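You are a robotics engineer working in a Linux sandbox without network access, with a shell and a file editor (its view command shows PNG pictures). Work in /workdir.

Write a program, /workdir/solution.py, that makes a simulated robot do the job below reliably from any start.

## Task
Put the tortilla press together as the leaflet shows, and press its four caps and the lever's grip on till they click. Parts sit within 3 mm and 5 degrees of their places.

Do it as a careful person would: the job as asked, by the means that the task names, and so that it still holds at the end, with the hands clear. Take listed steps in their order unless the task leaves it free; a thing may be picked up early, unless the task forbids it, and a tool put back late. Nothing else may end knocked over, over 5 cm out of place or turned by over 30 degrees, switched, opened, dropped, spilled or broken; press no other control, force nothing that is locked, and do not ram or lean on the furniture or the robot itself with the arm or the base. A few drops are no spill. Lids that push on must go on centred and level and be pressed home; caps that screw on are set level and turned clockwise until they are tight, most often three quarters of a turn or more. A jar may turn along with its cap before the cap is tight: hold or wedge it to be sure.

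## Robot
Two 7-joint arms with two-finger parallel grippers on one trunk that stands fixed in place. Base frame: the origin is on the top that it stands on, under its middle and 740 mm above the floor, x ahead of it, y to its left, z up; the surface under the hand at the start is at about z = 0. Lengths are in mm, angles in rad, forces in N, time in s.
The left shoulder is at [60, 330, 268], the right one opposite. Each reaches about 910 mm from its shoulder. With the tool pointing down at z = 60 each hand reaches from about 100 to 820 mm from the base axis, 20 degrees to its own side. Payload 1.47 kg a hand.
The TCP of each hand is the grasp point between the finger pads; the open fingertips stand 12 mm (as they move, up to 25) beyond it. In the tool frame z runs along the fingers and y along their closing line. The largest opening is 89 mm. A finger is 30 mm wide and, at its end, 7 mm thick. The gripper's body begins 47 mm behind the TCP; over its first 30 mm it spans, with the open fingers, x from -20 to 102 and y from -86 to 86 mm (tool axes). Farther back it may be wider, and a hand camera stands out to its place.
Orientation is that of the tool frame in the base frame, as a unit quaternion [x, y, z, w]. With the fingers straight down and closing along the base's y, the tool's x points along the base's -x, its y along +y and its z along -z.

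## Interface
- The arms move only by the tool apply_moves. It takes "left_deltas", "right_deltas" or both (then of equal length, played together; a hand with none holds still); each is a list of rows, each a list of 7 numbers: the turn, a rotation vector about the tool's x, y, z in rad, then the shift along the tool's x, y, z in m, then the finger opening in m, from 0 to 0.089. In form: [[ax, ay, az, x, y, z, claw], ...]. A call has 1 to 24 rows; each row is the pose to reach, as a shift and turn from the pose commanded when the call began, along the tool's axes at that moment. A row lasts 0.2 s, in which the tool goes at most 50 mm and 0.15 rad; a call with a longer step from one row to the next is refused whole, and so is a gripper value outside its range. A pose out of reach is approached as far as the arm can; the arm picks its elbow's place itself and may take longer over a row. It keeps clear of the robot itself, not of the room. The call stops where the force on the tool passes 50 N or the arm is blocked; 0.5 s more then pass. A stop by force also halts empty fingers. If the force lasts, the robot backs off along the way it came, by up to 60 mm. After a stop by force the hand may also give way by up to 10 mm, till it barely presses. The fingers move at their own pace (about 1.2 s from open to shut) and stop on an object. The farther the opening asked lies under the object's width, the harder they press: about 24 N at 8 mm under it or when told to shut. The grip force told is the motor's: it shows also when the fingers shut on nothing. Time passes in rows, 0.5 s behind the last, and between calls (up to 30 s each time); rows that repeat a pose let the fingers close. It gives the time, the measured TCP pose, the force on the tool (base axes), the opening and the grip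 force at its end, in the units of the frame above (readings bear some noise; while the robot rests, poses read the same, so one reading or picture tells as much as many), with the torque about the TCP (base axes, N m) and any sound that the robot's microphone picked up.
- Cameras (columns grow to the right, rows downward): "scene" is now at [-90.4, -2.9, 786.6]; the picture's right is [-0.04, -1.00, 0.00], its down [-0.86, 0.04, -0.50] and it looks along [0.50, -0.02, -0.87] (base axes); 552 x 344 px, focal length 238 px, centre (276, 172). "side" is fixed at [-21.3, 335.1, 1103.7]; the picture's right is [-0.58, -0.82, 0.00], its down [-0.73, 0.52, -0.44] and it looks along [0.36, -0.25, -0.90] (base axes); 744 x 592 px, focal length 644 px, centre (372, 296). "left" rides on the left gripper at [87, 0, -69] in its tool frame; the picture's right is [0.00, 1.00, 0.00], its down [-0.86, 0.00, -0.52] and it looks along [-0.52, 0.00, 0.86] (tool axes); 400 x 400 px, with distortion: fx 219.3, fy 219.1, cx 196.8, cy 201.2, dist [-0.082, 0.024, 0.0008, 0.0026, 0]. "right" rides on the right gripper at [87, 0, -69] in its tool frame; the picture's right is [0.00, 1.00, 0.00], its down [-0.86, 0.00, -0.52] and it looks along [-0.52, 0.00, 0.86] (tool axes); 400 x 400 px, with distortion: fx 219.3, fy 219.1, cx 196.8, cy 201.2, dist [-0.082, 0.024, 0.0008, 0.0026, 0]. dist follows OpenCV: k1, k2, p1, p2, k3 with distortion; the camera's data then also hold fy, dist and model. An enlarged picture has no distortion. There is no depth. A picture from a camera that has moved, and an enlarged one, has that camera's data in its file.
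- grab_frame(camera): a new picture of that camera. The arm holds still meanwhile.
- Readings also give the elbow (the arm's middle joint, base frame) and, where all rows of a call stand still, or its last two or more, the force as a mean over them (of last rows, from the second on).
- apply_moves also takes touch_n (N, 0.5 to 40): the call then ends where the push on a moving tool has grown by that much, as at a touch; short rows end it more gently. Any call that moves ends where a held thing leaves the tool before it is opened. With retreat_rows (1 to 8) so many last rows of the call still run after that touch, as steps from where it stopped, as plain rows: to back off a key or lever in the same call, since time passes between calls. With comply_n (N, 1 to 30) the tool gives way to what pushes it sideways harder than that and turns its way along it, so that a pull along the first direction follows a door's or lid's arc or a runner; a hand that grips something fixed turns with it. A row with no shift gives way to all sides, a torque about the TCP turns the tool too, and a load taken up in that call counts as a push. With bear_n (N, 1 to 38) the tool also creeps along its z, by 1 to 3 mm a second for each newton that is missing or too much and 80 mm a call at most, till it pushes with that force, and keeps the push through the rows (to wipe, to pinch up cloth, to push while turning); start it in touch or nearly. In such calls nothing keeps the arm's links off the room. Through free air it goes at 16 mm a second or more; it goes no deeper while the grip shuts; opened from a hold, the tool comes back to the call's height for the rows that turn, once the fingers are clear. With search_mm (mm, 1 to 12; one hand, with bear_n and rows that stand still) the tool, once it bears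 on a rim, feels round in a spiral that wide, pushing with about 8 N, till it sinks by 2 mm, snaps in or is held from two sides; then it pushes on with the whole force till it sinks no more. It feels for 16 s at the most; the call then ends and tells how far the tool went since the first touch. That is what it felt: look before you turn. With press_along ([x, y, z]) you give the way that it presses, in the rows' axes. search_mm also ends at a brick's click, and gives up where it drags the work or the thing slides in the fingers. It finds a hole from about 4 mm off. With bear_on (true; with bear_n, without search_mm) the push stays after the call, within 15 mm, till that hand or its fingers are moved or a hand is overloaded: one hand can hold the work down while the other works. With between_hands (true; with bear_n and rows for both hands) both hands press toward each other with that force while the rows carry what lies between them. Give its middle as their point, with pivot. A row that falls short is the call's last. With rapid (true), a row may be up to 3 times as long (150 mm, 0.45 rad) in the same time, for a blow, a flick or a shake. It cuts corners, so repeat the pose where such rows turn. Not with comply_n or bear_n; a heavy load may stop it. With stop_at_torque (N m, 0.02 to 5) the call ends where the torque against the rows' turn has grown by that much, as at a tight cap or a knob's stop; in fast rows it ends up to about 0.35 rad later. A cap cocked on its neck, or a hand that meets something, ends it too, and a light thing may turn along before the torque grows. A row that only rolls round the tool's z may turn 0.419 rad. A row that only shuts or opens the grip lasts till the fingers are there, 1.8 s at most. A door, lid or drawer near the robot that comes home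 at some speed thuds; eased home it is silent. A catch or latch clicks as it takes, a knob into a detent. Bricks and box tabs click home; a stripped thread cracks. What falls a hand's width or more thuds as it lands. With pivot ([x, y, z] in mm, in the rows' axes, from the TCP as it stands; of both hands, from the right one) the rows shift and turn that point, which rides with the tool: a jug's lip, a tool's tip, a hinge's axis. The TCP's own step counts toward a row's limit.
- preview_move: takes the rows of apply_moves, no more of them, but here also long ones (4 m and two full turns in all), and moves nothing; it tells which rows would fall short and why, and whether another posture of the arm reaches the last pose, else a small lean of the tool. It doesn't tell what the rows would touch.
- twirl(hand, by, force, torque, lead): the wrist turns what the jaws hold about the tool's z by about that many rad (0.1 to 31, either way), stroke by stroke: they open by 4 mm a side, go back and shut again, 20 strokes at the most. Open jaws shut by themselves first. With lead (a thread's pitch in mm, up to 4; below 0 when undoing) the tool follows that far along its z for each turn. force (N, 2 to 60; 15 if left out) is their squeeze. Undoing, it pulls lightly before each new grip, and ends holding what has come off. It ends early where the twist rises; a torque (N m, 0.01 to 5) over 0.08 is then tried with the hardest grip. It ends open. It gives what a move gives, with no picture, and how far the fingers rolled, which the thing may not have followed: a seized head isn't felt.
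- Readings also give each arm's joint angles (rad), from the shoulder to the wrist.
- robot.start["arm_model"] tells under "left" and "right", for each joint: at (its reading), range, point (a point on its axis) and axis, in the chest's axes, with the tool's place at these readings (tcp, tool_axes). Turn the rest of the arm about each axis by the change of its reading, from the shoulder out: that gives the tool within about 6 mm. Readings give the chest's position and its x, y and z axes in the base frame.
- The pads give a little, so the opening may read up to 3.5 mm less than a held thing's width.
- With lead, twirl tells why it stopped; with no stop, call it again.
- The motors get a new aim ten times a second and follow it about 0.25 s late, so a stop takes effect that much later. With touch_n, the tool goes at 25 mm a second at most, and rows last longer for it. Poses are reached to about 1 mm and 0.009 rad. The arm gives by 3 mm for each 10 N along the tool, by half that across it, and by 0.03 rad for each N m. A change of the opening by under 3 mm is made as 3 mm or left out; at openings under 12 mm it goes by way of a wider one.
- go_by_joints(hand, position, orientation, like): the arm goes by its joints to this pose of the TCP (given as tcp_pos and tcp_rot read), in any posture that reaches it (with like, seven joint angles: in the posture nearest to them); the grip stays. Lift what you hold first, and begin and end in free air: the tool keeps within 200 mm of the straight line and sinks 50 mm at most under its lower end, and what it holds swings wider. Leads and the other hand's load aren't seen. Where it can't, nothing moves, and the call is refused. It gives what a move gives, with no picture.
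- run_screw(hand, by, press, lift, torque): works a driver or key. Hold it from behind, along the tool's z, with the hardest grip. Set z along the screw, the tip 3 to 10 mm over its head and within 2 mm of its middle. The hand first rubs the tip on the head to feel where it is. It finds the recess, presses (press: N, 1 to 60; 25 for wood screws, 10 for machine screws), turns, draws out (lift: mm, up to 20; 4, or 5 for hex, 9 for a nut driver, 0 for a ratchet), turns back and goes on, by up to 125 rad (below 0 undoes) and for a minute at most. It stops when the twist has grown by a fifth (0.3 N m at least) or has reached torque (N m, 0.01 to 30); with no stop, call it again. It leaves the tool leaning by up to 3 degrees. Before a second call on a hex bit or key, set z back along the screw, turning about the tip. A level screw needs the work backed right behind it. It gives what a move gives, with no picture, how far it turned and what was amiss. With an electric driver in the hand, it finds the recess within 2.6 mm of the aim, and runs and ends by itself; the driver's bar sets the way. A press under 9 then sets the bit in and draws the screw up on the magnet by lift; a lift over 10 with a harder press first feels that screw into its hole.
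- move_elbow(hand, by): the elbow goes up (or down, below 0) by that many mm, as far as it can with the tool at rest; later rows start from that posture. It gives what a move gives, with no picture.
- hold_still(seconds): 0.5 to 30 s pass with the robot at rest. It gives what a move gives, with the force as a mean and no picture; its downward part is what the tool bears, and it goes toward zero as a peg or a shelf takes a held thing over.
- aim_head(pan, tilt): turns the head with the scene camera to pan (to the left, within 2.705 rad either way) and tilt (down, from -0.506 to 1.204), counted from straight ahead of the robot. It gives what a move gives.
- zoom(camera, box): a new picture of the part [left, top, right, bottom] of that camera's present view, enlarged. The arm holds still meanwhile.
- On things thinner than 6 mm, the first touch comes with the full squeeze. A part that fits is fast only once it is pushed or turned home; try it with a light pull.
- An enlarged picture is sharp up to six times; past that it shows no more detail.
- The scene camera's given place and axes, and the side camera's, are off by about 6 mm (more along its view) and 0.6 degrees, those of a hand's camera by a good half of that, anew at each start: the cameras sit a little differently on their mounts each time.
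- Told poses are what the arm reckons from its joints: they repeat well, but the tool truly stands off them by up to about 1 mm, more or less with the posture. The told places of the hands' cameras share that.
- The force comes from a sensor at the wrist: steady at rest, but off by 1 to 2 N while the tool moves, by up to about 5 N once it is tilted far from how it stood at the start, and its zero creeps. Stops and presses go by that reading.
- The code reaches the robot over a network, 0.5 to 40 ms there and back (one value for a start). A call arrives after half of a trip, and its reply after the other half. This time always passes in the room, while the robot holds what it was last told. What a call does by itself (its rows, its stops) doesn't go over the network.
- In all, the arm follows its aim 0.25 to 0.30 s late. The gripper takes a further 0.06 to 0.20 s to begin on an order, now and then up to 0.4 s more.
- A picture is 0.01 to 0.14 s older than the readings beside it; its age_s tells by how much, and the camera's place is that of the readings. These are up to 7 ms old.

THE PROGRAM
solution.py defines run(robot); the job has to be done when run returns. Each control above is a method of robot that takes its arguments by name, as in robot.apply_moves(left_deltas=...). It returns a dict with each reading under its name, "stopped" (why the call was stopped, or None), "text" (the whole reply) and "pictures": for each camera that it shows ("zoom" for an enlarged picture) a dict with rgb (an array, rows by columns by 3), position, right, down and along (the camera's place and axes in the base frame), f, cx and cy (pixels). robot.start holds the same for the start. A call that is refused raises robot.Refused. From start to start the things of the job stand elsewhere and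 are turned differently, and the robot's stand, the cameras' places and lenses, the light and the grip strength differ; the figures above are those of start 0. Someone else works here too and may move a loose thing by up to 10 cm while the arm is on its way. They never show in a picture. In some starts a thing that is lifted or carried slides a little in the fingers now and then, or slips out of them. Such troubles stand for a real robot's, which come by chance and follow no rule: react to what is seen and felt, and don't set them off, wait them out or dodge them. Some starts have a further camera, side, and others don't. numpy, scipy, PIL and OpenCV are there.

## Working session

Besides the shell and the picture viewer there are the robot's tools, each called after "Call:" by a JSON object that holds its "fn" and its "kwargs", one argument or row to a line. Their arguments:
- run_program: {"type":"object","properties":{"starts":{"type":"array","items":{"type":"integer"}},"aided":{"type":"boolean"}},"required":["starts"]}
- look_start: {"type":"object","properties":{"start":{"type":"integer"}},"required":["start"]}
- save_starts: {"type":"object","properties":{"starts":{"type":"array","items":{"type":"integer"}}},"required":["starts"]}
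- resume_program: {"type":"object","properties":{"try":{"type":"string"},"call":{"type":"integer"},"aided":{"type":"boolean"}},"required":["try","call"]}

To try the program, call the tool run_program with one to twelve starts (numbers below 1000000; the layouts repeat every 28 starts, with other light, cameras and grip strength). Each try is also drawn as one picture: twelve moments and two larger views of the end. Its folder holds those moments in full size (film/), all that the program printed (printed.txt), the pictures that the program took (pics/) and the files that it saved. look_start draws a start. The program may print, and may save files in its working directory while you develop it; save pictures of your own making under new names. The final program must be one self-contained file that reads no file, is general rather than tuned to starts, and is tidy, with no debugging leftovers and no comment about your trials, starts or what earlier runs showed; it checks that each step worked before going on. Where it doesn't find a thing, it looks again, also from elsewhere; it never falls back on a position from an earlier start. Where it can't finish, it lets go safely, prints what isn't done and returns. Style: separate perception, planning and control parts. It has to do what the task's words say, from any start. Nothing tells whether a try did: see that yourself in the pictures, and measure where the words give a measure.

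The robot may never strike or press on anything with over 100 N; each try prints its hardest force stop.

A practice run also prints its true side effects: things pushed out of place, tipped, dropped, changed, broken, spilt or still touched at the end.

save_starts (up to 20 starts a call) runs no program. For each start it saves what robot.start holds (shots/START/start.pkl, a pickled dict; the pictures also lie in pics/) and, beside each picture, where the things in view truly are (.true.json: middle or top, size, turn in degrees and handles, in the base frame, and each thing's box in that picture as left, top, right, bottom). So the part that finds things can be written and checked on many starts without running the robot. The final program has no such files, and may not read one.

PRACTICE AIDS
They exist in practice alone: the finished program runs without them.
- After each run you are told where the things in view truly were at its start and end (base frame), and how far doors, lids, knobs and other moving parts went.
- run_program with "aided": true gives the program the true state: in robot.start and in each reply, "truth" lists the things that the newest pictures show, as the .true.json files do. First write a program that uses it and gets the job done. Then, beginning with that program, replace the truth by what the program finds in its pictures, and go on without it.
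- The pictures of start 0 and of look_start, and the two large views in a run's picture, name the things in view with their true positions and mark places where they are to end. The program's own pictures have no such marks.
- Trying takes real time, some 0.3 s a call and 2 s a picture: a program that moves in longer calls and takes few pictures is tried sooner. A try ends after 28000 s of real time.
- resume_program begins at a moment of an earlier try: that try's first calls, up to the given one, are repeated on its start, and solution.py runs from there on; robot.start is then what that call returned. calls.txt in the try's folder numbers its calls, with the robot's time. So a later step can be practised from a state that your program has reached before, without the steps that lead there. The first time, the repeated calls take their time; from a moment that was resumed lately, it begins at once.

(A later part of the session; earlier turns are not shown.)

Call:
{"fn": "run_program", "kwargs": {
  "starts": [212,213,214,215,216,217,218,219,220,221]
}}

```text
start 212: the program ran to its end; ended at 958 s after 615 calls; force stops 0; side effects: none; picture: runs/045_start212/film.png
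truly, at the start (base frame, mm): press base middle [369.0, -17.0, 61.0], turned -89.0 degrees; thickness pin middle [145.0, -226.0, 14.0], turned 135.0 degrees; press leaf middle [377.0, 222.0, 31.0], turned 1.0 degrees; wear block middle [540.0, -108.0, 11.0], turned -81.0 degrees; press lever middle [368.0, -217.0, 36.0], turned 1.0 degrees; post cap middle [211.0, 29.0, 19.0], turned -69.0 degrees; post cap middle [179.0, -61.0, 14.0], turned 85.0 degrees; post cap middle [251.0, -123.0, 19.0], turned -169.0 degrees; post cap middle [236.0, 209.0, 19.0], turned 179.0 degrees; lever grip middle [316.0, -387.0, 18.0], turned -105.0 degrees; leaflet middle [622.0, 282.0, 133.0], turned -90.0 degrees; press board middle [349.0, -5.0, 14.0], turned -89.0 degrees
truly, at the end (base frame, mm): press base middle [369.0, -17.0, 61.0], turned -89.0 degrees; thickness pin middle [371.0, -100.0, 43.0], turned -112.0 degrees; press leaf middle [369.0, -6.0, 65.0], turned -89.0 degrees; wear block middle [370.0, -16.0, 74.0], turned 90.0 degrees; press lever middle [370.0, -6.0, 101.0], turned -89.0 degrees; post cap middle [408.0, 89.0, 76.0], turned -38.0 degrees; post cap middle [340.0, -125.0, 108.0], turned -7.0 degrees; post cap middle [400.0, -124.0, 108.0], turned -138.0 degrees; post cap middle [328.0, 88.0, 76.0], turned 89.0 degrees; lever grip middle [369.0, 106.0, 117.0], turned 143.0 degrees
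The press is put together.

start 213: the program ran to its end; ended at 882 s after 597 calls; force stops 0; side effects: none; picture: runs/045_start213/film.png
truly, at the start (base frame, mm): press base middle [321.0, 89.0, 61.0], turned -90.0 degrees; thickness pin middle [96.0, -39.0, 14.0], turned -129.0 degrees; press leaf middle [332.0, 327.0, 31.0], turned 0.0 degrees; wear block middle [451.0, 70.0, 23.0], turned -82.0 degrees; press lever middle [318.0, -111.0, 36.0], turned 0.0 degrees; post cap middle [97.0, 55.0, 7.0], turned -37.0 degrees; post cap middle [178.0, 327.0, 19.0], turned 137.0 degrees; post cap middle [128.0, -180.0, 13.0], turned 52.0 degrees; post cap middle [166.0, 51.0, 19.0], turned -32.0 degrees; lever grip middle [293.0, -250.0, 18.0], turned 27.0 degrees; leaflet middle [572.0, 382.0, 133.0], turned -90.0 degrees; press board middle [301.0, 101.0, 14.0], turned -90.0 degrees
truly, at the end (base frame, mm): press base middle [321.0, 89.0, 61.0], turned -90.0 degrees; thickness pin middle [321.0, 6.0, 43.0], turned 10.0 degrees; press leaf middle [323.0, 101.0, 65.0], turned -90.0 degrees; wear block middle [324.0, 92.0, 74.0], turned 90.0 degrees; press lever middle [323.0, 100.0, 101.0], turned -90.0 degrees; post cap middle [351.0, -18.0, 108.0], turned 143.0 degrees; post cap middle [361.0, 195.0, 76.0], turned -73.0 degrees; post cap middle [291.0, -18.0, 108.0], turned -57.0 degrees; post cap middle [281.0, 195.0, 76.0], turned -123.0 degrees; lever grip middle [323.0, 212.0, 117.0], turned -131.0 degrees
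The press is put together.

start 214: the program ran to its end; ended at 879 s after 589 calls; force stops 0; side effects: none; picture: runs/045_start214/film.png
truly, at the start (base frame, mm): press base middle [372.0, -70.0, 61.0], turned -90.0 degrees; thickness pin middle [175.0, -302.0, 14.0], turned 105.0 degrees; press leaf middle [383.0, 168.0, 31.0], turned 0.0 degrees; wear block middle [431.0, -417.0, 11.0], turned 72.0 degrees; press lever middle [369.0, -270.0, 36.0], turned 0.0 degrees; post cap middle [242.0, 119.0, 19.0], turned 118.0 degrees; post cap middle [207.0, 12.0, 19.0], turned -46.0 degrees; post cap middle [172.0, -157.0, 7.0], turned 82.0 degrees; post cap middle [163.0, -246.0, 7.0], turned -178.0 degrees; lever grip middle [541.0, -173.0, 16.0], turned 89.0 degrees; press board middle [352.0, -58.0, 14.0], turned -90.0 degrees; leaflet middle [622.0, 232.0, 133.0], turned -90.0 degrees
truly, at the end (base frame, mm): press base middle [373.0, -71.0, 61.0], turned -90.0 degrees; thickness pin middle [373.0, -153.0, 43.0], turned -168.0 degrees; press leaf middle [373.0, -59.0, 65.0], turned -90.0 degrees; wear block middle [373.0, -67.0, 74.0], turned -91.0 degrees; press lever middle [373.0, -60.0, 101.0], turned -90.0 degrees; post cap middle [412.0, 35.0, 76.0], turned 149.0 degrees; post cap middle [332.0, 35.0, 76.0], turned -16.0 degrees; post cap middle [403.0, -178.0, 108.0], turned 111.0 degrees; post cap middle [343.0, -178.0, 108.0], turned -148.0 degrees; lever grip middle [374.0, 52.0, 117.0], turned -180.0 degrees
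The press is put together.

start 215: the program ran to its end; ended at 999 s after 672 calls; force stops 0; side effects: none; picture: runs/045_start215/film.png
truly, at the start (base frame, mm): press base middle [372.0, -20.0, 61.0], turned -90.0 degrees; thickness pin middle [214.0, -352.0, 14.0], turned 25.0 degrees; press leaf middle [383.0, 218.0, 31.0], turned 0.0 degrees; wear block middle [410.0, -372.0, 11.0], turned 62.0 degrees; press lever middle [369.0, -220.0, 36.0], turned 0.0 degrees; post cap middle [157.0, -35.0, 7.0], turned 100.0 degrees; post cap middle [174.0, -100.0, 7.0], turned 156.0 degrees; post cap middle [150.0, 155.0, 7.0], turned 167.0 degrees; post cap middle [141.0, 102.0, 7.0], turned -162.0 degrees; lever grip middle [490.0, -341.0, 16.0], turned -176.0 degrees; leaflet middle [622.0, 282.0, 133.0], turned -90.0 degrees; press board middle [352.0, -8.0, 14.0], turned -90.0 degrees
truly, at the end (base frame, mm): press base middle [373.0, -20.0, 61.0], turned -90.0 degrees; thickness pin middle [373.0, -103.0, 43.0], turned 138.0 degrees; press leaf middle [374.0, -9.0, 65.0], turned -90.0 degrees; wear block middle [374.0, -17.0, 74.0], turned -90.0 degrees; press lever middle [375.0, -9.0, 101.0], turned -90.0 degrees; post cap middle [343.0, -128.0, 108.0], turned -12.0 degrees; post cap middle [403.0, -128.0, 108.0], turned 66.0 degrees; post cap middle [413.0, 86.0, 76.0], turned 28.0 degrees; post cap middle [333.0, 85.0, 76.0], turned -133.0 degrees; lever grip middle [375.0, 103.0, 117.0], turned 54.0 degrees
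The press is put together.

start 216: the program ran to its end; ended at 1035 s after 721 calls; force stops 0; side effects: none; picture: runs/045_start216/film.png
truly, at the start (base frame, mm): press base middle [372.0, 80.0, 61.0], turned -90.0 degrees; thickness pin middle [215.0, 50.0, 26.0], turned 75.0 degrees; press leaf middle [383.0, 318.0, 31.0], turned 0.0 degrees; wear block middle [356.0, -248.0, 11.0], turned -36.0 degrees; press lever middle [369.0, -120.0, 36.0], turned 0.0 degrees; post cap middle [245.0, 284.0, 19.0], turned -93.0 degrees; post cap middle [133.0, -102.0, 7.0], turned 166.0 degrees; post cap middle [257.0, 15.0, 19.0], turned 94.0 degrees; post cap middle [184.0, -241.0, 7.0], turned -24.0 degrees; lever grip middle [427.0, -258.0, 15.0], turned 14.0 degrees; press board middle [352.0, 92.0, 14.0], turned -90.0 degrees
truly, at the end (base frame, mm): press base middle [373.0, 80.0, 61.0], turned -90.0 degrees; thickness pin middle [373.0, -3.0, 43.0], turned -101.0 degrees; press leaf middle [373.0, 91.0, 65.0], turned -90.0 degrees; wear block middle [374.0, 82.0, 74.0], turned 90.0 degrees; press lever middle [373.0, 91.0, 101.0], turned -90.0 degrees; post cap middle [412.0, 185.0, 76.0], turned 11.0 degrees; post cap middle [403.0, -28.0, 108.0], turned 53.0 degrees; post cap middle [332.0, 185.0, 76.0], turned 4.0 degrees; post cap middle [343.0, -28.0, 108.0], turned 134.0 degrees; lever grip middle [373.0, 203.0, 117.0], turned 53.0 degrees
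The press is put together.

start 217: the program ran to its end; ended at 771 s after 522 calls; force stops 0; side effects: none; picture: runs/045_start217/film.png
truly, at the start (base frame, mm): press base middle [368.0, 1.0, 61.0], turned -90.0 degrees; thickness pin middle [144.0, -253.0, 14.0], turned 70.0 degrees; press leaf middle [380.0, 239.0, 31.0], turned 0.0 degrees; wear block middle [337.0, -305.0, 19.0], turned 104.0 degrees; press lever middle [365.0, -199.0, 36.0], turned 0.0 degrees; post cap middle [143.0, 81.0, 7.0], turned 27.0 degrees; post cap middle [224.0, -90.0, 19.0], turned -89.0 degrees; post cap middle [212.0, 182.0, 19.0], turned -8.0 degrees; post cap middle [177.0, -139.0, 14.0], turned 101.0 degrees; lever grip middle [396.0, -372.0, 18.0], turned -54.0 degrees; press board middle [348.0, 13.0, 14.0], turned -90.0 degrees; leaflet middle [633.0, 302.0, 133.0], turned -90.0 degrees
truly, at the end (base frame, mm): press base middle [369.0, 1.0, 61.0], turned -90.0 degrees; thickness pin middle [369.0, -82.0, 43.0], turned 161.0 degrees; press leaf middle [371.0, 12.0, 65.0], turned -90.0 degrees; wear block middle [371.0, 3.0, 74.0], turned -90.0 degrees; press lever middle [370.0, 11.0, 101.0], turned -90.0 degrees; post cap middle [329.0, 106.0, 76.0], turned 56.0 degrees; post cap middle [399.0, -107.0, 108.0], turned -178.0 degrees; post cap middle [409.0, 106.0, 76.0], turned -98.0 degrees; post cap middle [339.0, -107.0, 108.0], turned 162.0 degrees; lever grip middle [370.0, 123.0, 117.0], turned 169.0 degrees
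The press is put together.

start 218: the program ran to its end; ended at 802 s after 551 calls; force stops 0; side effects: none; picture: runs/045_start218/film.png
truly, at the start (base frame, mm): press base middle [382.0, 26.0, 59.0], turned -2.0 degrees; thickness pin middle [113.0, -140.0, 14.0], turned -89.0 degrees; press leaf middle [333.0, 318.0, 31.0], turned 0.0 degrees; wear block middle [287.0, -243.0, 11.0], turned 175.0 degrees; press lever middle [319.0, -120.0, 36.0], turned 0.0 degrees; post cap middle [123.0, -31.0, 7.0], turned -140.0 degrees; post cap middle [198.0, 289.0, 19.0], turned -66.0 degrees; post cap middle [112.0, -94.0, 7.0], turned 170.0 degrees; post cap middle [111.0, 108.0, 7.0], turned -64.0 degrees; lever grip middle [375.0, -229.0, 18.0], turned 2.0 degrees; leaflet middle [572.0, 382.0, 133.0], turned -90.0 degrees; press board middle [302.0, 92.0, 14.0], turned -90.0 degrees
truly, at the end (base frame, mm): press base middle [383.0, 26.0, 59.0], turned -2.0 degrees; thickness pin middle [466.0, 22.0, 39.0], turned 21.0 degrees; press leaf middle [372.0, 26.0, 63.0], turned -3.0 degrees; wear block middle [382.0, 27.0, 72.0], turned 177.0 degrees; press lever middle [374.0, 27.0, 99.0], turned -2.0 degrees; post cap middle [276.0, -10.0, 76.0], turned 37.0 degrees; post cap middle [493.0, 51.0, 105.0], turned -129.0 degrees; post cap middle [490.0, -9.0, 105.0], turned 55.0 degrees; post cap middle [280.0, 70.0, 76.0], turned 121.0 degrees; lever grip middle [262.0, 31.0, 117.0], turned -89.0 degrees
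The press is put together.

start 219: the program ran to its end; ended at 921 s after 568 calls; force stops 0; side effects: none; picture: runs/045_start219/film.png
truly, at the start (base frame, mm): press base middle [372.0, 30.0, 61.0], turned -90.0 degrees; thickness pin middle [135.0, -155.0, 14.0], turned 88.0 degrees; press leaf middle [383.0, 268.0, 31.0], turned 0.0 degrees; wear block middle [335.0, -287.0, 11.0], turned 9.0 degrees; press lever middle [369.0, -170.0, 36.0], turned 0.0 degrees; post cap middle [171.0, 88.0, 7.0], turned -2.0 degrees; post cap middle [208.0, 33.0, 19.0], turned 112.0 degrees; post cap middle [218.0, -283.0, 7.0], turned 81.0 degrees; post cap middle [148.0, -76.0, 7.0], turned 12.0 degrees; lever grip middle [448.0, -309.0, 18.0], turned 176.0 degrees; press board middle [352.0, 42.0, 14.0], turned -90.0 degrees; leaflet middle [622.0, 332.0, 133.0], turned -90.0 degrees
truly, at the end (base frame, mm): press base middle [372.0, 30.0, 61.0], turned -90.0 degrees; thickness pin middle [373.0, -53.0, 43.0], turned -50.0 degrees; press leaf middle [372.0, 41.0, 65.0], turned -90.0 degrees; wear block middle [373.0, 32.0, 74.0], turned 90.0 degrees; press lever middle [373.0, 40.0, 101.0], turned -90.0 degrees; post cap middle [332.0, 135.0, 76.0], turned 28.0 degrees; post cap middle [412.0, 135.0, 76.0], turned 22.0 degrees; post cap middle [343.0, -78.0, 108.0], turned 21.0 degrees; post cap middle [403.0, -78.0, 108.0], turned -78.0 degrees; lever grip middle [373.0, 152.0, 117.0], turned 42.0 degrees
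The press is put together.

start 220: the program ran to its end; ended at 789 s after 549 calls; force stops 0; side effects: none; picture: runs/045_start220/film.png
truly, at the start (base frame, mm): press base middle [466.0, -69.0, 59.0], turned -3.0 degrees; thickness pin middle [211.0, -224.0, 26.0], turned 98.0 degrees; press leaf middle [383.0, 218.0, 31.0], turned 0.0 degrees; wear block middle [493.0, -364.0, 11.0], turned 63.0 degrees; press lever middle [369.0, -220.0, 36.0], turned 0.0 degrees; post cap middle [135.0, 1.0, 7.0], turned 120.0 degrees; post cap middle [279.0, -44.0, 19.0], turned 29.0 degrees; post cap middle [163.0, 92.0, 7.0], turned 114.0 degrees; post cap middle [151.0, -242.0, 7.0], turned -119.0 degrees; lever grip middle [392.0, -373.0, 18.0], turned -100.0 degrees; press board middle [352.0, -8.0, 14.0], turned -90.0 degrees; leaflet middle [622.0, 282.0, 133.0], turned -90.0 degrees
truly, at the end (base frame, mm): press base middle [468.0, -69.0, 59.0], turned -3.0 degrees; thickness pin middle [550.0, -73.0, 39.0], turned 121.0 degrees; press leaf middle [457.0, -68.0, 63.0], turned -3.0 degrees; wear block middle [467.0, -68.0, 72.0], turned 177.0 degrees; press lever middle [459.0, -68.0, 99.0], turned -3.0 degrees; post cap middle [361.0, -104.0, 76.0], turned 79.0 degrees; post cap middle [364.0, -24.0, 76.0], turned 56.0 degrees; post cap middle [577.0, -44.0, 104.0], turned -131.0 degrees; post cap middle [575.0, -104.0, 104.0], turned 58.0 degrees; lever grip middle [347.0, -63.0, 117.0], turned -26.0 degrees
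The press is put together.

start 221: the program ran to its end; ended at 1121 s after 776 calls; force stops 0; side effects: none; picture: runs/045_start221/film.png
truly, at the start (base frame, mm): press base middle [372.0, -20.0, 61.0], turned -90.0 degrees; thickness pin middle [283.0, -366.0, 14.0], turned 45.0 degrees; press leaf middle [383.0, 218.0, 31.0], turned 0.0 degrees; wear block middle [486.0, -371.0, 11.0], turned 37.0 degrees; press lever middle [369.0, -220.0, 36.0], turned 0.0 degrees; post cap middle [153.0, 101.0, 7.0], turned 164.0 degrees; post cap middle [157.0, -242.0, 7.0], turned -88.0 degrees; post cap middle [132.0, 7.0, 7.0], turned -141.0 degrees; post cap middle [227.0, -375.0, 7.0], turned -78.0 degrees; lever grip middle [399.0, -368.0, 18.0], turned -20.0 degrees; press board middle [352.0, -8.0, 14.0], turned -90.0 degrees; leaflet middle [632.0, 276.0, 133.0], turned -90.0 degrees
truly, at the end (base frame, mm): press base middle [373.0, -21.0, 61.0], turned -90.0 degrees; thickness pin middle [372.0, -103.0, 43.0], turned -15.0 degrees; press leaf middle [374.0, -8.0, 65.0], turned -90.0 degrees; wear block middle [375.0, -17.0, 74.0], turned -90.0 degrees; press lever middle [374.0, -10.0, 101.0], turned -90.0 degrees; post cap middle [413.0, 85.0, 76.0], turned -166.0 degrees; post cap middle [403.0, -128.0, 108.0], turned -46.0 degrees; post cap middle [333.0, 85.0, 76.0], turned 69.0 degrees; post cap middle [343.0, -128.0, 108.0], turned 57.0 degrees; lever grip middle [373.0, 102.0, 117.0], turned -157.0 degrees
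The press is put together.
```

```bash
cd /workdir; ls runs/045_start213 runs/045_start213/film | head -40; sed -n 262,324p src/1_geometry.py
```

```text
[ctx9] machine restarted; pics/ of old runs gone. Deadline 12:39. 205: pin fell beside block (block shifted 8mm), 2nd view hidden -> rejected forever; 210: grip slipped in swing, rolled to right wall
runs/045_start213:
calls.txt
film
film.png
pics
printed.txt
solution.py

runs/045_start213/film:
00_0s.png
01_37s.png
02_66s.png
03_119s.png
04_148s.png
05_212s.png
06_265s.png
07_378s.png
08_467s.png
09_642s.png
10_754s.png
11_882s.png

    def hides(self, eye, points, margin=-0.2):
        into = inverse(self.pose)
        eye, points = carry(into, eye), carry(into, points)
        if not blocked(self.shape.bounds, eye, points, margin).any():
            return np.zeros(len(points), bool)
        return np.any([blocked(solid, eye, points, margin) for solid in self.shape.solids], axis=0)


# Places on the base, whose origin lies under the middle of its plate, x toward the tall posts.
SHORT_POSTS = [np.array([-103.0, y, 66.0]) for y in (40, -40)]
TALL_POSTS = [np.array([110.0, y, 98.0]) for y in (30, -30)]
PIN_HOLE = np.array([85.0, 0.0, 30.0])
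LEVER_PEG = np.array([-230.0, 0.0, 14.0])
BOARD_TOP = 12.0

SHAPES = {
    "base": Shape(Box((-130, 135), (-85, 85), (3, 30)), Lathe([(0, 30), (72, 30), (71.1, 42), (0, 42)]),
                  bore(4.5, PIN_HOLE),
                  *[rod(12, 30, top[2], 1.4, at=top * [1, 1, 0]) for top in SHORT_POSTS + TALL_POSTS]),
    "leaf": Shape(rod(71.8, 1, 5.3), Box((-109.9, -60.2), (-26.2, 26.2), (0, 8)), Box((70, 92.2), (-9.8, 9.8), (1, 6)),
                  rod(3.5, -50.3, 50.3, at=(-103, 0, 4), axis=Y),
                  *[Box((-44.5, 44.5), (12.3 * side, 15.6 * side), (5.3, 17.6)) for side in (-1, 1)],
                  *[Box((41.3 * side, 44.5 * side), (-12.3, 12.3), (5.3, 17.6)) for side in (-1, 1)]),
    "lever": Shape(Box((-244.7, 8.8), (-10.65, 10.65), (0.7, 13)), Box((-6.7, 6.7), (-16.1, 16.1), (0.7, 13)),
                   rod(3.5, -41, 41, at=(0, 0, 7), axis=Y), rod(3.9, 13, 31.5, 1, at=LEVER_PEG * [1, 1, 0])),
    "block": Shape(Box((-39.8, 39.8), (-10.8, 10.8), (-10.8, 10.8))),
    "pin": Shape(Lathe([(0, 0), (3, 0), (4, 1.5), (4, 13)]), rod(8, 13, 27, 1)),
    "cap": Shape(Lathe([(0, 0), (15.5, 0), (15.5, 12.4), (13, 14), (0, 14)], soft=(3,)), bore(13.35, axis=-Z)),
    "grip": Shape(Lathe([(0, 0), (13.7, 0), (16, 3), (16, 30), (14.1, 34), (11, 36), (0, 36)], soft=(2, 3, 4, 5)),
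                  bore(5.1, axis=-Z)),
    "board": Shape(Box((-160, 160), (-300, 300), (0, BOARD_TOP))),
    "stands": Shape(Box((-130, -100), (-298, -268), (BOARD_TOP, 28)),
                    *[Box((x - 3.5, x + 3.5), (-230, -194), (BOARD_TOP, 20)) for x in (-50, 100)]),
    "leaflet": Shape(Box((0, 1), (-210, 210), (0, 306))),
    "hand": Shape(Box((-27, 27), (-52, 52), (-90, -49)), Box((-37, 37), (-52, 52), (-150, -90)),
                  Box((78, 112), (-13, 13), (-101, -67)), Box((37, 85), (-6, 6), (-130, -90)),
                  Box((-57, -32), (-15, 15), (-124, -84))),
}
LEAFLET_LEAN = rad(30)
ROUND, SMALL, LARGE = ("pin", "cap", "grip"), ("block", "cap", "pin", "grip"), ("leaf", "lever")


def fingertip(opening):
    """How far the fingertips stand beyond the TCP."""
    return float(np.interp(opening, (0, 20, 40, 60, 89), (25, 25, 23.5, 20.5, 12)))


@functools.lru_cache(maxsize=None)
def finger_shape(opening):
    """The fingers and their links in the tool frame, for a whole number of mm of opening."""
    tip, inner = fingertip(opening), opening / 2
    elbow = np.interp(opening, (0, 20, 40, 60, 89), (52, 62, 71, 78, 87))
    return Shape(*[solid for side in (-1, 1) for solid in (
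        Box((-15, 15), side * (inner + np.array([0, 7])), (tip - 40, tip)),
        Box((-8.5, 8.5), side * (inner + np.array([7, 14])), (tip - 45, tip - 9)),
        Box((-14, 14), side * np.array([min(inner, 22) + 4, inner + 18]), (-60, tip - 42)),
        Box((-7, 7), side * np.array([inner + 18, inner + 34]), (-70, tip - 52)),
        Box((-7, 7), side * np.array([inner + 30, elbow]), (-90, tip - 63)))])


def fingers(tool, opening):
    return Thing("fingers", tool, finger_shape(int(round(opening))))
```

View /workdir/runs/045_start213/film.png

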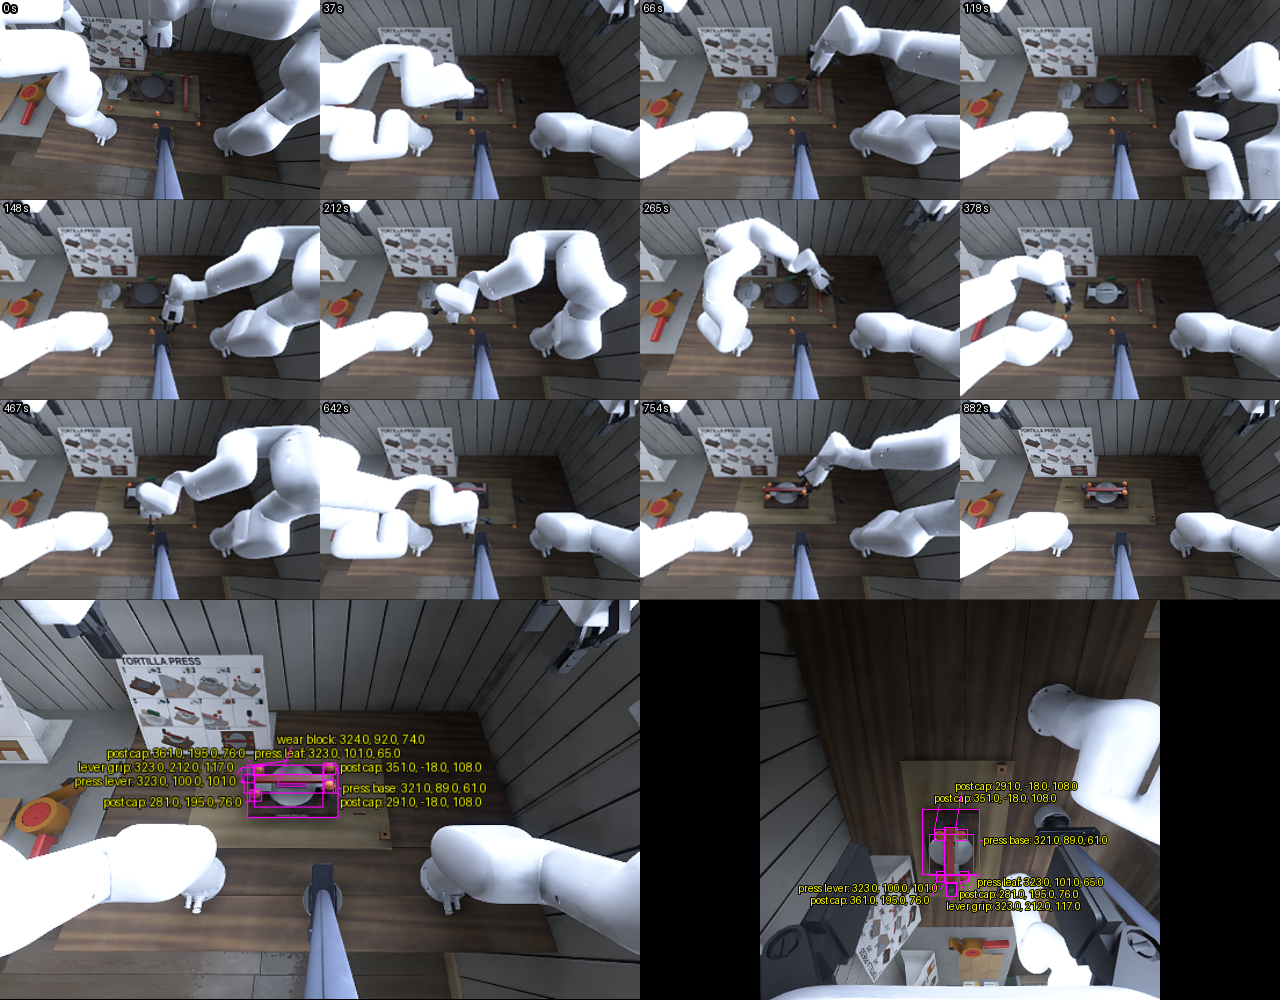

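```bash
cd /workdir; cat src/4_control.py; ls runs | sed 's/_start.*//' | uniq -c | tail -12
```

```text
# ======================================================================================
# Control: the robot's calls, and getting about with them
# ======================================================================================

CAMERA_LEAN = rad(31.16)
HAND_FOCAL, HAND_MIDDLE, HAND_PIXELS, HAND_BARREL = 219.3, np.array([196.8, 201.2]), 400, -0.075
GIVE = 0.3      # mm that the arm gives along the tool for each newton
# The corners of stretches that together cover the bench.
TILES = [Box((x - 160, x + 160), (y - 195, y + 195), (0, 50)).surface(400) for x in (190, 450) for y in (-330, 0, 330)]


class Setback(Exception):
    """Something did not go as planned; the step may be tried again."""


class DeadEnd(Setback):
    """A setback that another try is not likely to get past."""


class Link:
    """Calls the robot, keeps its latest readings, and counts the clicks and pops that it hears."""

    def __init__(self, robot):
        self.robot, self.readings, self.clicks, self.pops = robot, dict(robot.start), 0, 0

    def __call__(self, control, **arguments):
        try:
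            reply = getattr(self.robot, control)(**arguments)
        except self.robot.Refused as refusal:
            raise Setback(f"{control} was refused: {refusal}") from refusal
        self.readings.update(reply)
        heard = str(reply.get("heard"))
        self.clicks += "snap" in heard or "click" in heard
        self.pops += "pop" in heard
        return reply


class Head:
    """The camera on the robot's head."""

    def __init__(self, link):
        self.link, self.correction, self.calibrated = link, np.zeros(6), False

    def look(self):
        """A picture of the whole bench, and enlarged ones that together cover it."""
        self.link("aim_head", pan=0.0, tilt=1.1)
        whole = View(self.link("grab_frame", camera="scene")["pictures"]["scene"])
        tiles = []
        for pixels in map(whole.project, TILES):
            box = np.clip([pixels.min(0), pixels.max(0)], 0, whole.size).astype(int).ravel()
            tiles.append(View(self.link("zoom", camera="scene", box=box.tolist())["pictures"]["zoom"]))
        return whole.moved(self.correction), [tile.moved(self.correction) for tile in tiles]


class Arm:
    """One arm with its gripper and camera."""

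    def __init__(self, link, side):
        self.link, self.side, self.model = link, side, Kinematics(link.readings, side)
        self.aim, self.claw = self.tool, WIDE_OPEN      # the pose and the opening last asked for
        self.held = None                                # the part between the fingers, in the tool's frame
        self.trail = []                                 # the poses that it has set out from since it was parked
        self.mount = pose(CAMERA_PLACE, rot(-Y * CAMERA_LEAN) @ rot(Z * np.pi / 2))

    def reading(self, name):
        return np.array(self.link.readings[f"{self.side}_{name}"], float)

    @property
    def tool(self):
        return pose(self.reading("tcp_pos"), Rotation.from_quat(self.reading("tcp_rot")).as_matrix())

    @property
    def joints(self):
        return self.reading("joint angles")

    @property
    def opening(self):
        return float(np.clip(self.reading("grip_width"), 0, WIDE_OPEN))

    def holds(self):
        return self.held is not None and -4.5 < self.opening - held_faces(self.held).width < 2.5

    def is_at(self, target, mm, turn):
        return norm(twist_between(self.tool, target, ORIGIN) / np.repeat([mm, turn], 3)) < 1

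    def rows(self, target, step, rests=0):
        change = inverse(self.aim) @ target
        turn, shift = rotvec(change[:3, :3]), change[:3, 3]
        count = int(np.clip(np.ceil(max(norm(shift) / step, norm(turn) / 0.12)), 1, 24 - rests))
        shares = np.minimum(np.arange(1, count + rests + 1) / count, 1)
        return {f"{self.side}_deltas": [[*map(float, np.r_[share * turn, share * shift / 1000]), self.claw / 1000]
                                        for share in shares]}

    def reaches(self, target):
        """Whether the arm can go straight to the target from here."""
        return "fall short" not in self.link("preview_move", **self.rows(target, 30))["text"]

    def move(self, target, step=30, rests=0, loaded=False, **options):
        """Goes straight to the target, by at most `step` mm a row; tells why it was stopped, if it was."""
        stopped = self.link("apply_moves", **self.rows(target, step, rests), **options).get("stopped")
        if stopped:
            way, gone = (end[:3, 3] - self.aim[:3, 3] for end in (target, self.tool))
            target = between(self.aim, target, gone @ way / max(way @ way, 1e-6))
        self.aim = target if (loaded and not stopped) or self.is_at(target, 2.0, 0.025) else self.tool
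        return stopped

    def glide(self, target, step=30, **options):
        """Goes straight through free air."""
        for _ in range(2):
            stopped = self.move(target, step, **options)
            if stopped:
                break
            if self.is_at(target, 4, 0.05):
                return
        raise Setback(f"the {self.side} arm did not get through ({stopped or 'out of reach'})")

    def settle(self, target):
        """Goes carefully to a target close by, and corrects the pose once if it is off."""
        self.glide(target, 5, rests=1, touch_n=8)
        error = target[:3, 3] - self.tool[:3, 3]
        if norm(error[:2]) > 0.8:
            self.move(shifted(self.aim, 0.8 * error), rests=1)

    def feel_along(self, shift, step=2, force=5):
        """Goes on by the shift till it touches something; tells whether it did."""
        return bool(self.move(shifted(self.aim, shift), step, touch_n=force))

    def bear(self, direction, most, zero):
        """Presses ever harder till something clicks or the force is reached, giving way to the sides."""
        clicks = self.link.clicks
        for _ in range(16):
            force = self.reading("force") - zero
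            push = -force @ direction
            note("bear", force, self.tool[2, 3])
            if self.link.clicks > clicks or push > most - 1.5:
                break
            deeper = GIVE * np.clip(most - push, 3, 6) * direction
            if self.move(shifted(self.aim, deeper + 0.4 * GIVE * (force + push * direction)), rests=2, loaded=True):
                break

    def sweep(self, joints, target=None, splits=2):
        """Goes by the joints to this posture, in halves if the robot will not go all the way at once."""
        target = self.model.forward(joints)[0] if target is None else target
        quaternion = Rotation.from_matrix(target[:3, :3]).as_quat()
        try:
            reply = self.link("go_by_joints", hand=self.side, position=target[:3, 3].tolist(),
                              orientation=quaternion.tolist(), like=joints.tolist())
        except Setback:
            if not splits:
                raise
            self.sweep((self.joints + joints) / 2, None, splits - 1)
            self.sweep(joints, target, splits - 1)
            return
        self.aim = target if self.is_at(target, 2.0, 0.025) else self.tool
        if reply.get("stopped"):
            raise Setback(f"the {self.side} arm was stopped on its way ({reply['stopped']})")

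    def grip(self, opening):
        opening = float(np.clip(opening, 0, WIDE_OPEN))
        if opening != self.claw:
            self.claw = opening
            self.move(self.aim)

    def look(self, points):
        """An enlarged picture of the points from where the hand is."""
        self.link("hold_still", seconds=0.5)
        tool = self.tool
        own = carry(inverse(tool @ self.mount), points)
        flat = own[:, :2] / np.maximum(own[:, 2:], 20)
        pixels = HAND_MIDDLE + HAND_FOCAL * flat * (1 + HAND_BARREL * np.minimum((flat ** 2).sum(1, keepdims=True), 1))
        low, high = np.clip([pixels.min(0), pixels.max(0)], 0, HAND_PIXELS)
        half = int(np.clip((high - low).max() / 2, 34, HAND_PIXELS / 2 - 1))
        middle = np.clip((low + high) / 2, half, HAND_PIXELS - half).astype(int)
        reply = self.link("zoom", camera=self.side, box=np.r_[middle - half, middle + half].tolist())
        return View(reply["pictures"]["zoom"], tool @ self.mount, [fingers(tool, self.opening)])


class Pilot:
    """Takes the arms about the bench, one at a time, while the other is parked."""

    def __init__(self, link, bench):
        self.bench, self.arms = bench, {side: Arm(link, side) for side in SIDES}

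    def other(self, arm):
        return self.arms[SIDES[arm.side == SIDES[0]]]

    def clearance(self, arm, without=None):
        return Clearance(self.bench, arm, parked(self.other(arm)), without)

    def route(self, arm, goal):
        return plan_route(Clearance(self.bench, arm, self.other(arm)), arm, goal)

    def park(self, *arms):
        """Parks the given arms, or both. Out of a tight corner an arm first goes back the way it came."""
        for arm in arms or sorted(self.arms.values(), key=lambda arm: self.route(arm, parked(arm).tool) is None):
            home = parked(arm).tool
            if not arm.is_at(home, 20, 0.2):
                while not (route := self.route(arm, home)) and arm.trail:
                    earlier = arm.trail.pop()
                    if way_back := self.route(arm, earlier):
                        self.follow(arm, way_back, earlier)
                self.follow(arm, route, home)
            arm.trail.clear()

    def travel(self, arm, goal, past=False):
        """Takes the arm to the goal: past the other one as that stands, or once that is parked."""
        if not past:
            self.park(self.other(arm))
        route = self.route(arm, goal)
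        if route:
            arm.trail.append(arm.aim)
        self.follow(arm, route, goal)

    @staticmethod
    def follow(arm, route, goal):
        if route is None:
            raise Setback(f"there is no free way for the {arm.side} arm")
        start, end, stops = route
        if start is not arm.aim:
            arm.glide(start, 20)
        for joints in stops[:-1]:
            arm.sweep(joints)
        arm.sweep(stops[-1], end)
        if end is not goal:
            if not arm.reaches(goal):
                raise Setback(f"the {arm.side} arm cannot get down to the place")
            arm.glide(goal, touch_n=10)
      1 034
      4 035
      6 036
      8 037
     12 038
      1 039
      1 040
      1 041
      8 042
      1 043
      8 044
     10 045
```

```bash
cd /workdir; grep -n "leaf\|block\|lever" runs/037_start168/log.txt | cut -c1-210 | sed -n 1,60p; ls runs/037_start168 | head -20; grep -c truth runs/037_start168/replies.txt
```

```text
2:t12 c10 v0 furniture [board c[352.9  -3.    8.4] yaw 0.2 tilt 0.2@145 sh 0.66 sc 884] [leaflet c[612.4 342.6 136.1] yaw 2.0 tilt 29.8@-0 sh 0.50 sc 210]
10:t79 c56 v12 furniture [board c[352.2  -7.5   5.4] yaw 0.1 tilt 0.2@61 sh 0.66 sc 887] [leaflet c[613.1 337.3 131.7] yaw 1.7 tilt 30.1@-0 sh 0.49 sc 205]
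11:t79 c56 v12 large [leaf c[383.1 219.4  30.5] yaw 0.2 tilt 0.3@110 sh 0.48 sc 350]
12:t95 c62 v14 examine [leaf c[382.4 218.4  32.8] yaw 0.0 tilt 0.6@3 sh 0.52 sc 439]
13:t95 c62 v14 large [lever c[ 369.9 -220.    36.3] yaw 0.2 tilt 0.3@175 sh 0.71 sc 823]
14:t108 c69 v16 examine [lever c[ 369.2 -219.7   36.8] yaw 0.2 tilt 0.1@135 sh 0.67 sc 653]
21:t118 c75 v18 spot [block c[ 312.  -346.7   10.7] yaw 16.7 tilt 2.1@116 sh 0.79 sc 142]
41:t226 c150 v30 STEP leaf
42:t236 c156 v32 examine [leaf c[381.8 218.1  32. ] yaw 0.1 tilt 1.0@-32 sh 0.56 sc 573]
43:t236 c156 v32 plan leaf c[381.8 218.1  32. ] yaw 0.1 tilt 1.0@-32 cost -0.0 left pick [378.  217.9  55.4] lean 1 place [394.8 -41.5  88.9] lean 0 open 48 True
44:t245 c163 v33 before pick [leaf c[382.4 218.9  32. ] yaw 0.1 tilt 0.9@-43 sh 0.62 sc 330] [0.6 0.8 0. ]
46:t260 c174 v34 hold [leaf c[398.8 -41.1 102.1] yaw 5.0 tilt 0.3@110 sh 0.57 sc 202] [ 0.1  0.1 -0.5][-0.4  0.2 -0. ]
49:t268 c178 v34 STEP leaf
50:t276 c185 v36 examine [leaf c[397.5 -39.9  66.7] yaw 5.2 tilt 0.6@-66 sh 0.59 sc 637]
94:t410 c284 v48 STEP wear block
95:t423 c290 v50 examine [block c[ 311.3 -343.7   10.3] yaw 16.3 tilt 0.9@67 sh 0.89 sc 356]
96:t423 c290 v50 plan block c[ 311.3 -343.7   10.3] yaw 16.3 tilt 0.9@67 cost 1.4 right pick [ 311.4 -343.3   38.2] lean 1 place [407.4 -40.2 101.7] lean 0 open 38 True
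97:t440 c298 v51 before pick [block c[ 311.1 -345.8   10.3] yaw 16.4 tilt 0.9@64 sh 0.84 sc 116] [-0.2 -2.1  0.1]
99:t455 c309 v52 hold [block c[406.8 -40.9 100.6] yaw 5.2 tilt 0.3@-116 sh 0.89 sc 84] [-0.1  0.2 -0.8][ 0.3 -0.  -0.1]
100:t455 c309 v52 anchor [leaf c[399.1 -41.9  65.6] yaw 4.8 tilt 0.0@-121 sh 0.75 sc 260] [ 0.5 -1.   0. ]
102:t462 c313 v52 STEP wear block
103:t469 c320 v54 examine [block c[407.6 -40.6  73.6] yaw -175.4 tilt 0.2@10 sh 0.78 sc 218]
104:t469 c320 v54 check [leaf c[398.8 -41.2  65.6] yaw 4.9 tilt 0.1@-51 sh 0.76 sc 752] 0.19 -0.24 0.32 True [-0.1 -0.2 -0.2]
105:t469 c320 v54 STEP lever
106:t483 c326 v56 examine [lever c[ 369.  -219.8   37. ] yaw 0.2 tilt 0.1@157 sh 0.68 sc 675]
107:t483 c326 v56 plan lever c[ 369.  -219.8   37. ] yaw 0.2 tilt 0.1@157 cost -0.3 right pick [ 374.  -219.8   48.3] lean 0 place [404.7 -40.7 113.2] lean 0 open 38 True
108:t492 c333 v57 before pick [lever c[ 368.8 -220.1   37.1] yaw 0.2 tilt 0.1@111 sh 0.69 sc 221] [-0.2 -0.3  0.1]
110:t503 c342 v58 hold [lever c[400.2 -42.5 137. ] yaw 4.9 tilt 0.8@-170 sh 0.76 sc 184] [-0.1  0.3  0.5][-0.   0.8  0. ]
113:t512 c346 v58 STEP lever
114:t523 c353 v60 examine [lever c[400.7 -41.3 101.5] yaw 4.8 tilt 0.0@106 sh 0.70 sc 621]
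169:t705 c484 v76 anchor [lever c[400.9 -41.7 101.9] yaw 4.8 tilt 0.0@-118 sh 0.90 sc 153] [-0. -1.  0.]
198:t778 c531 v78 check [lever c[401.8 -41.9 101.4] yaw 4.8 tilt 0.1@-147 sh 0.97 sc 98] 0.64 -0.25 0.34 True [-0.6  0.1 -0.3]
calls.txt
film.png
fit001_v0_furniture.jpg
fit002_v0_furniture.jpg
fit003_v0_large.jpg
fit004_v0_large.jpg
fit005_v6_calibrate.jpg
fit006_v12_calibrate.jpg
fit007_v12_large.jpg
fit008_v12_large.jpg
fit009_v12_furniture.jpg
fit010_v12_furniture.jpg
fit011_v12_large.jpg
fit012_v14_examine.jpg
fit013_v14_large.jpg
fit014_v16_examine.jpg
fit015_v16_spot.jpg
fit016_v16_spot.jpg
fit017_v16_spot.jpg
fit018_v16_spot.jpg
0
```

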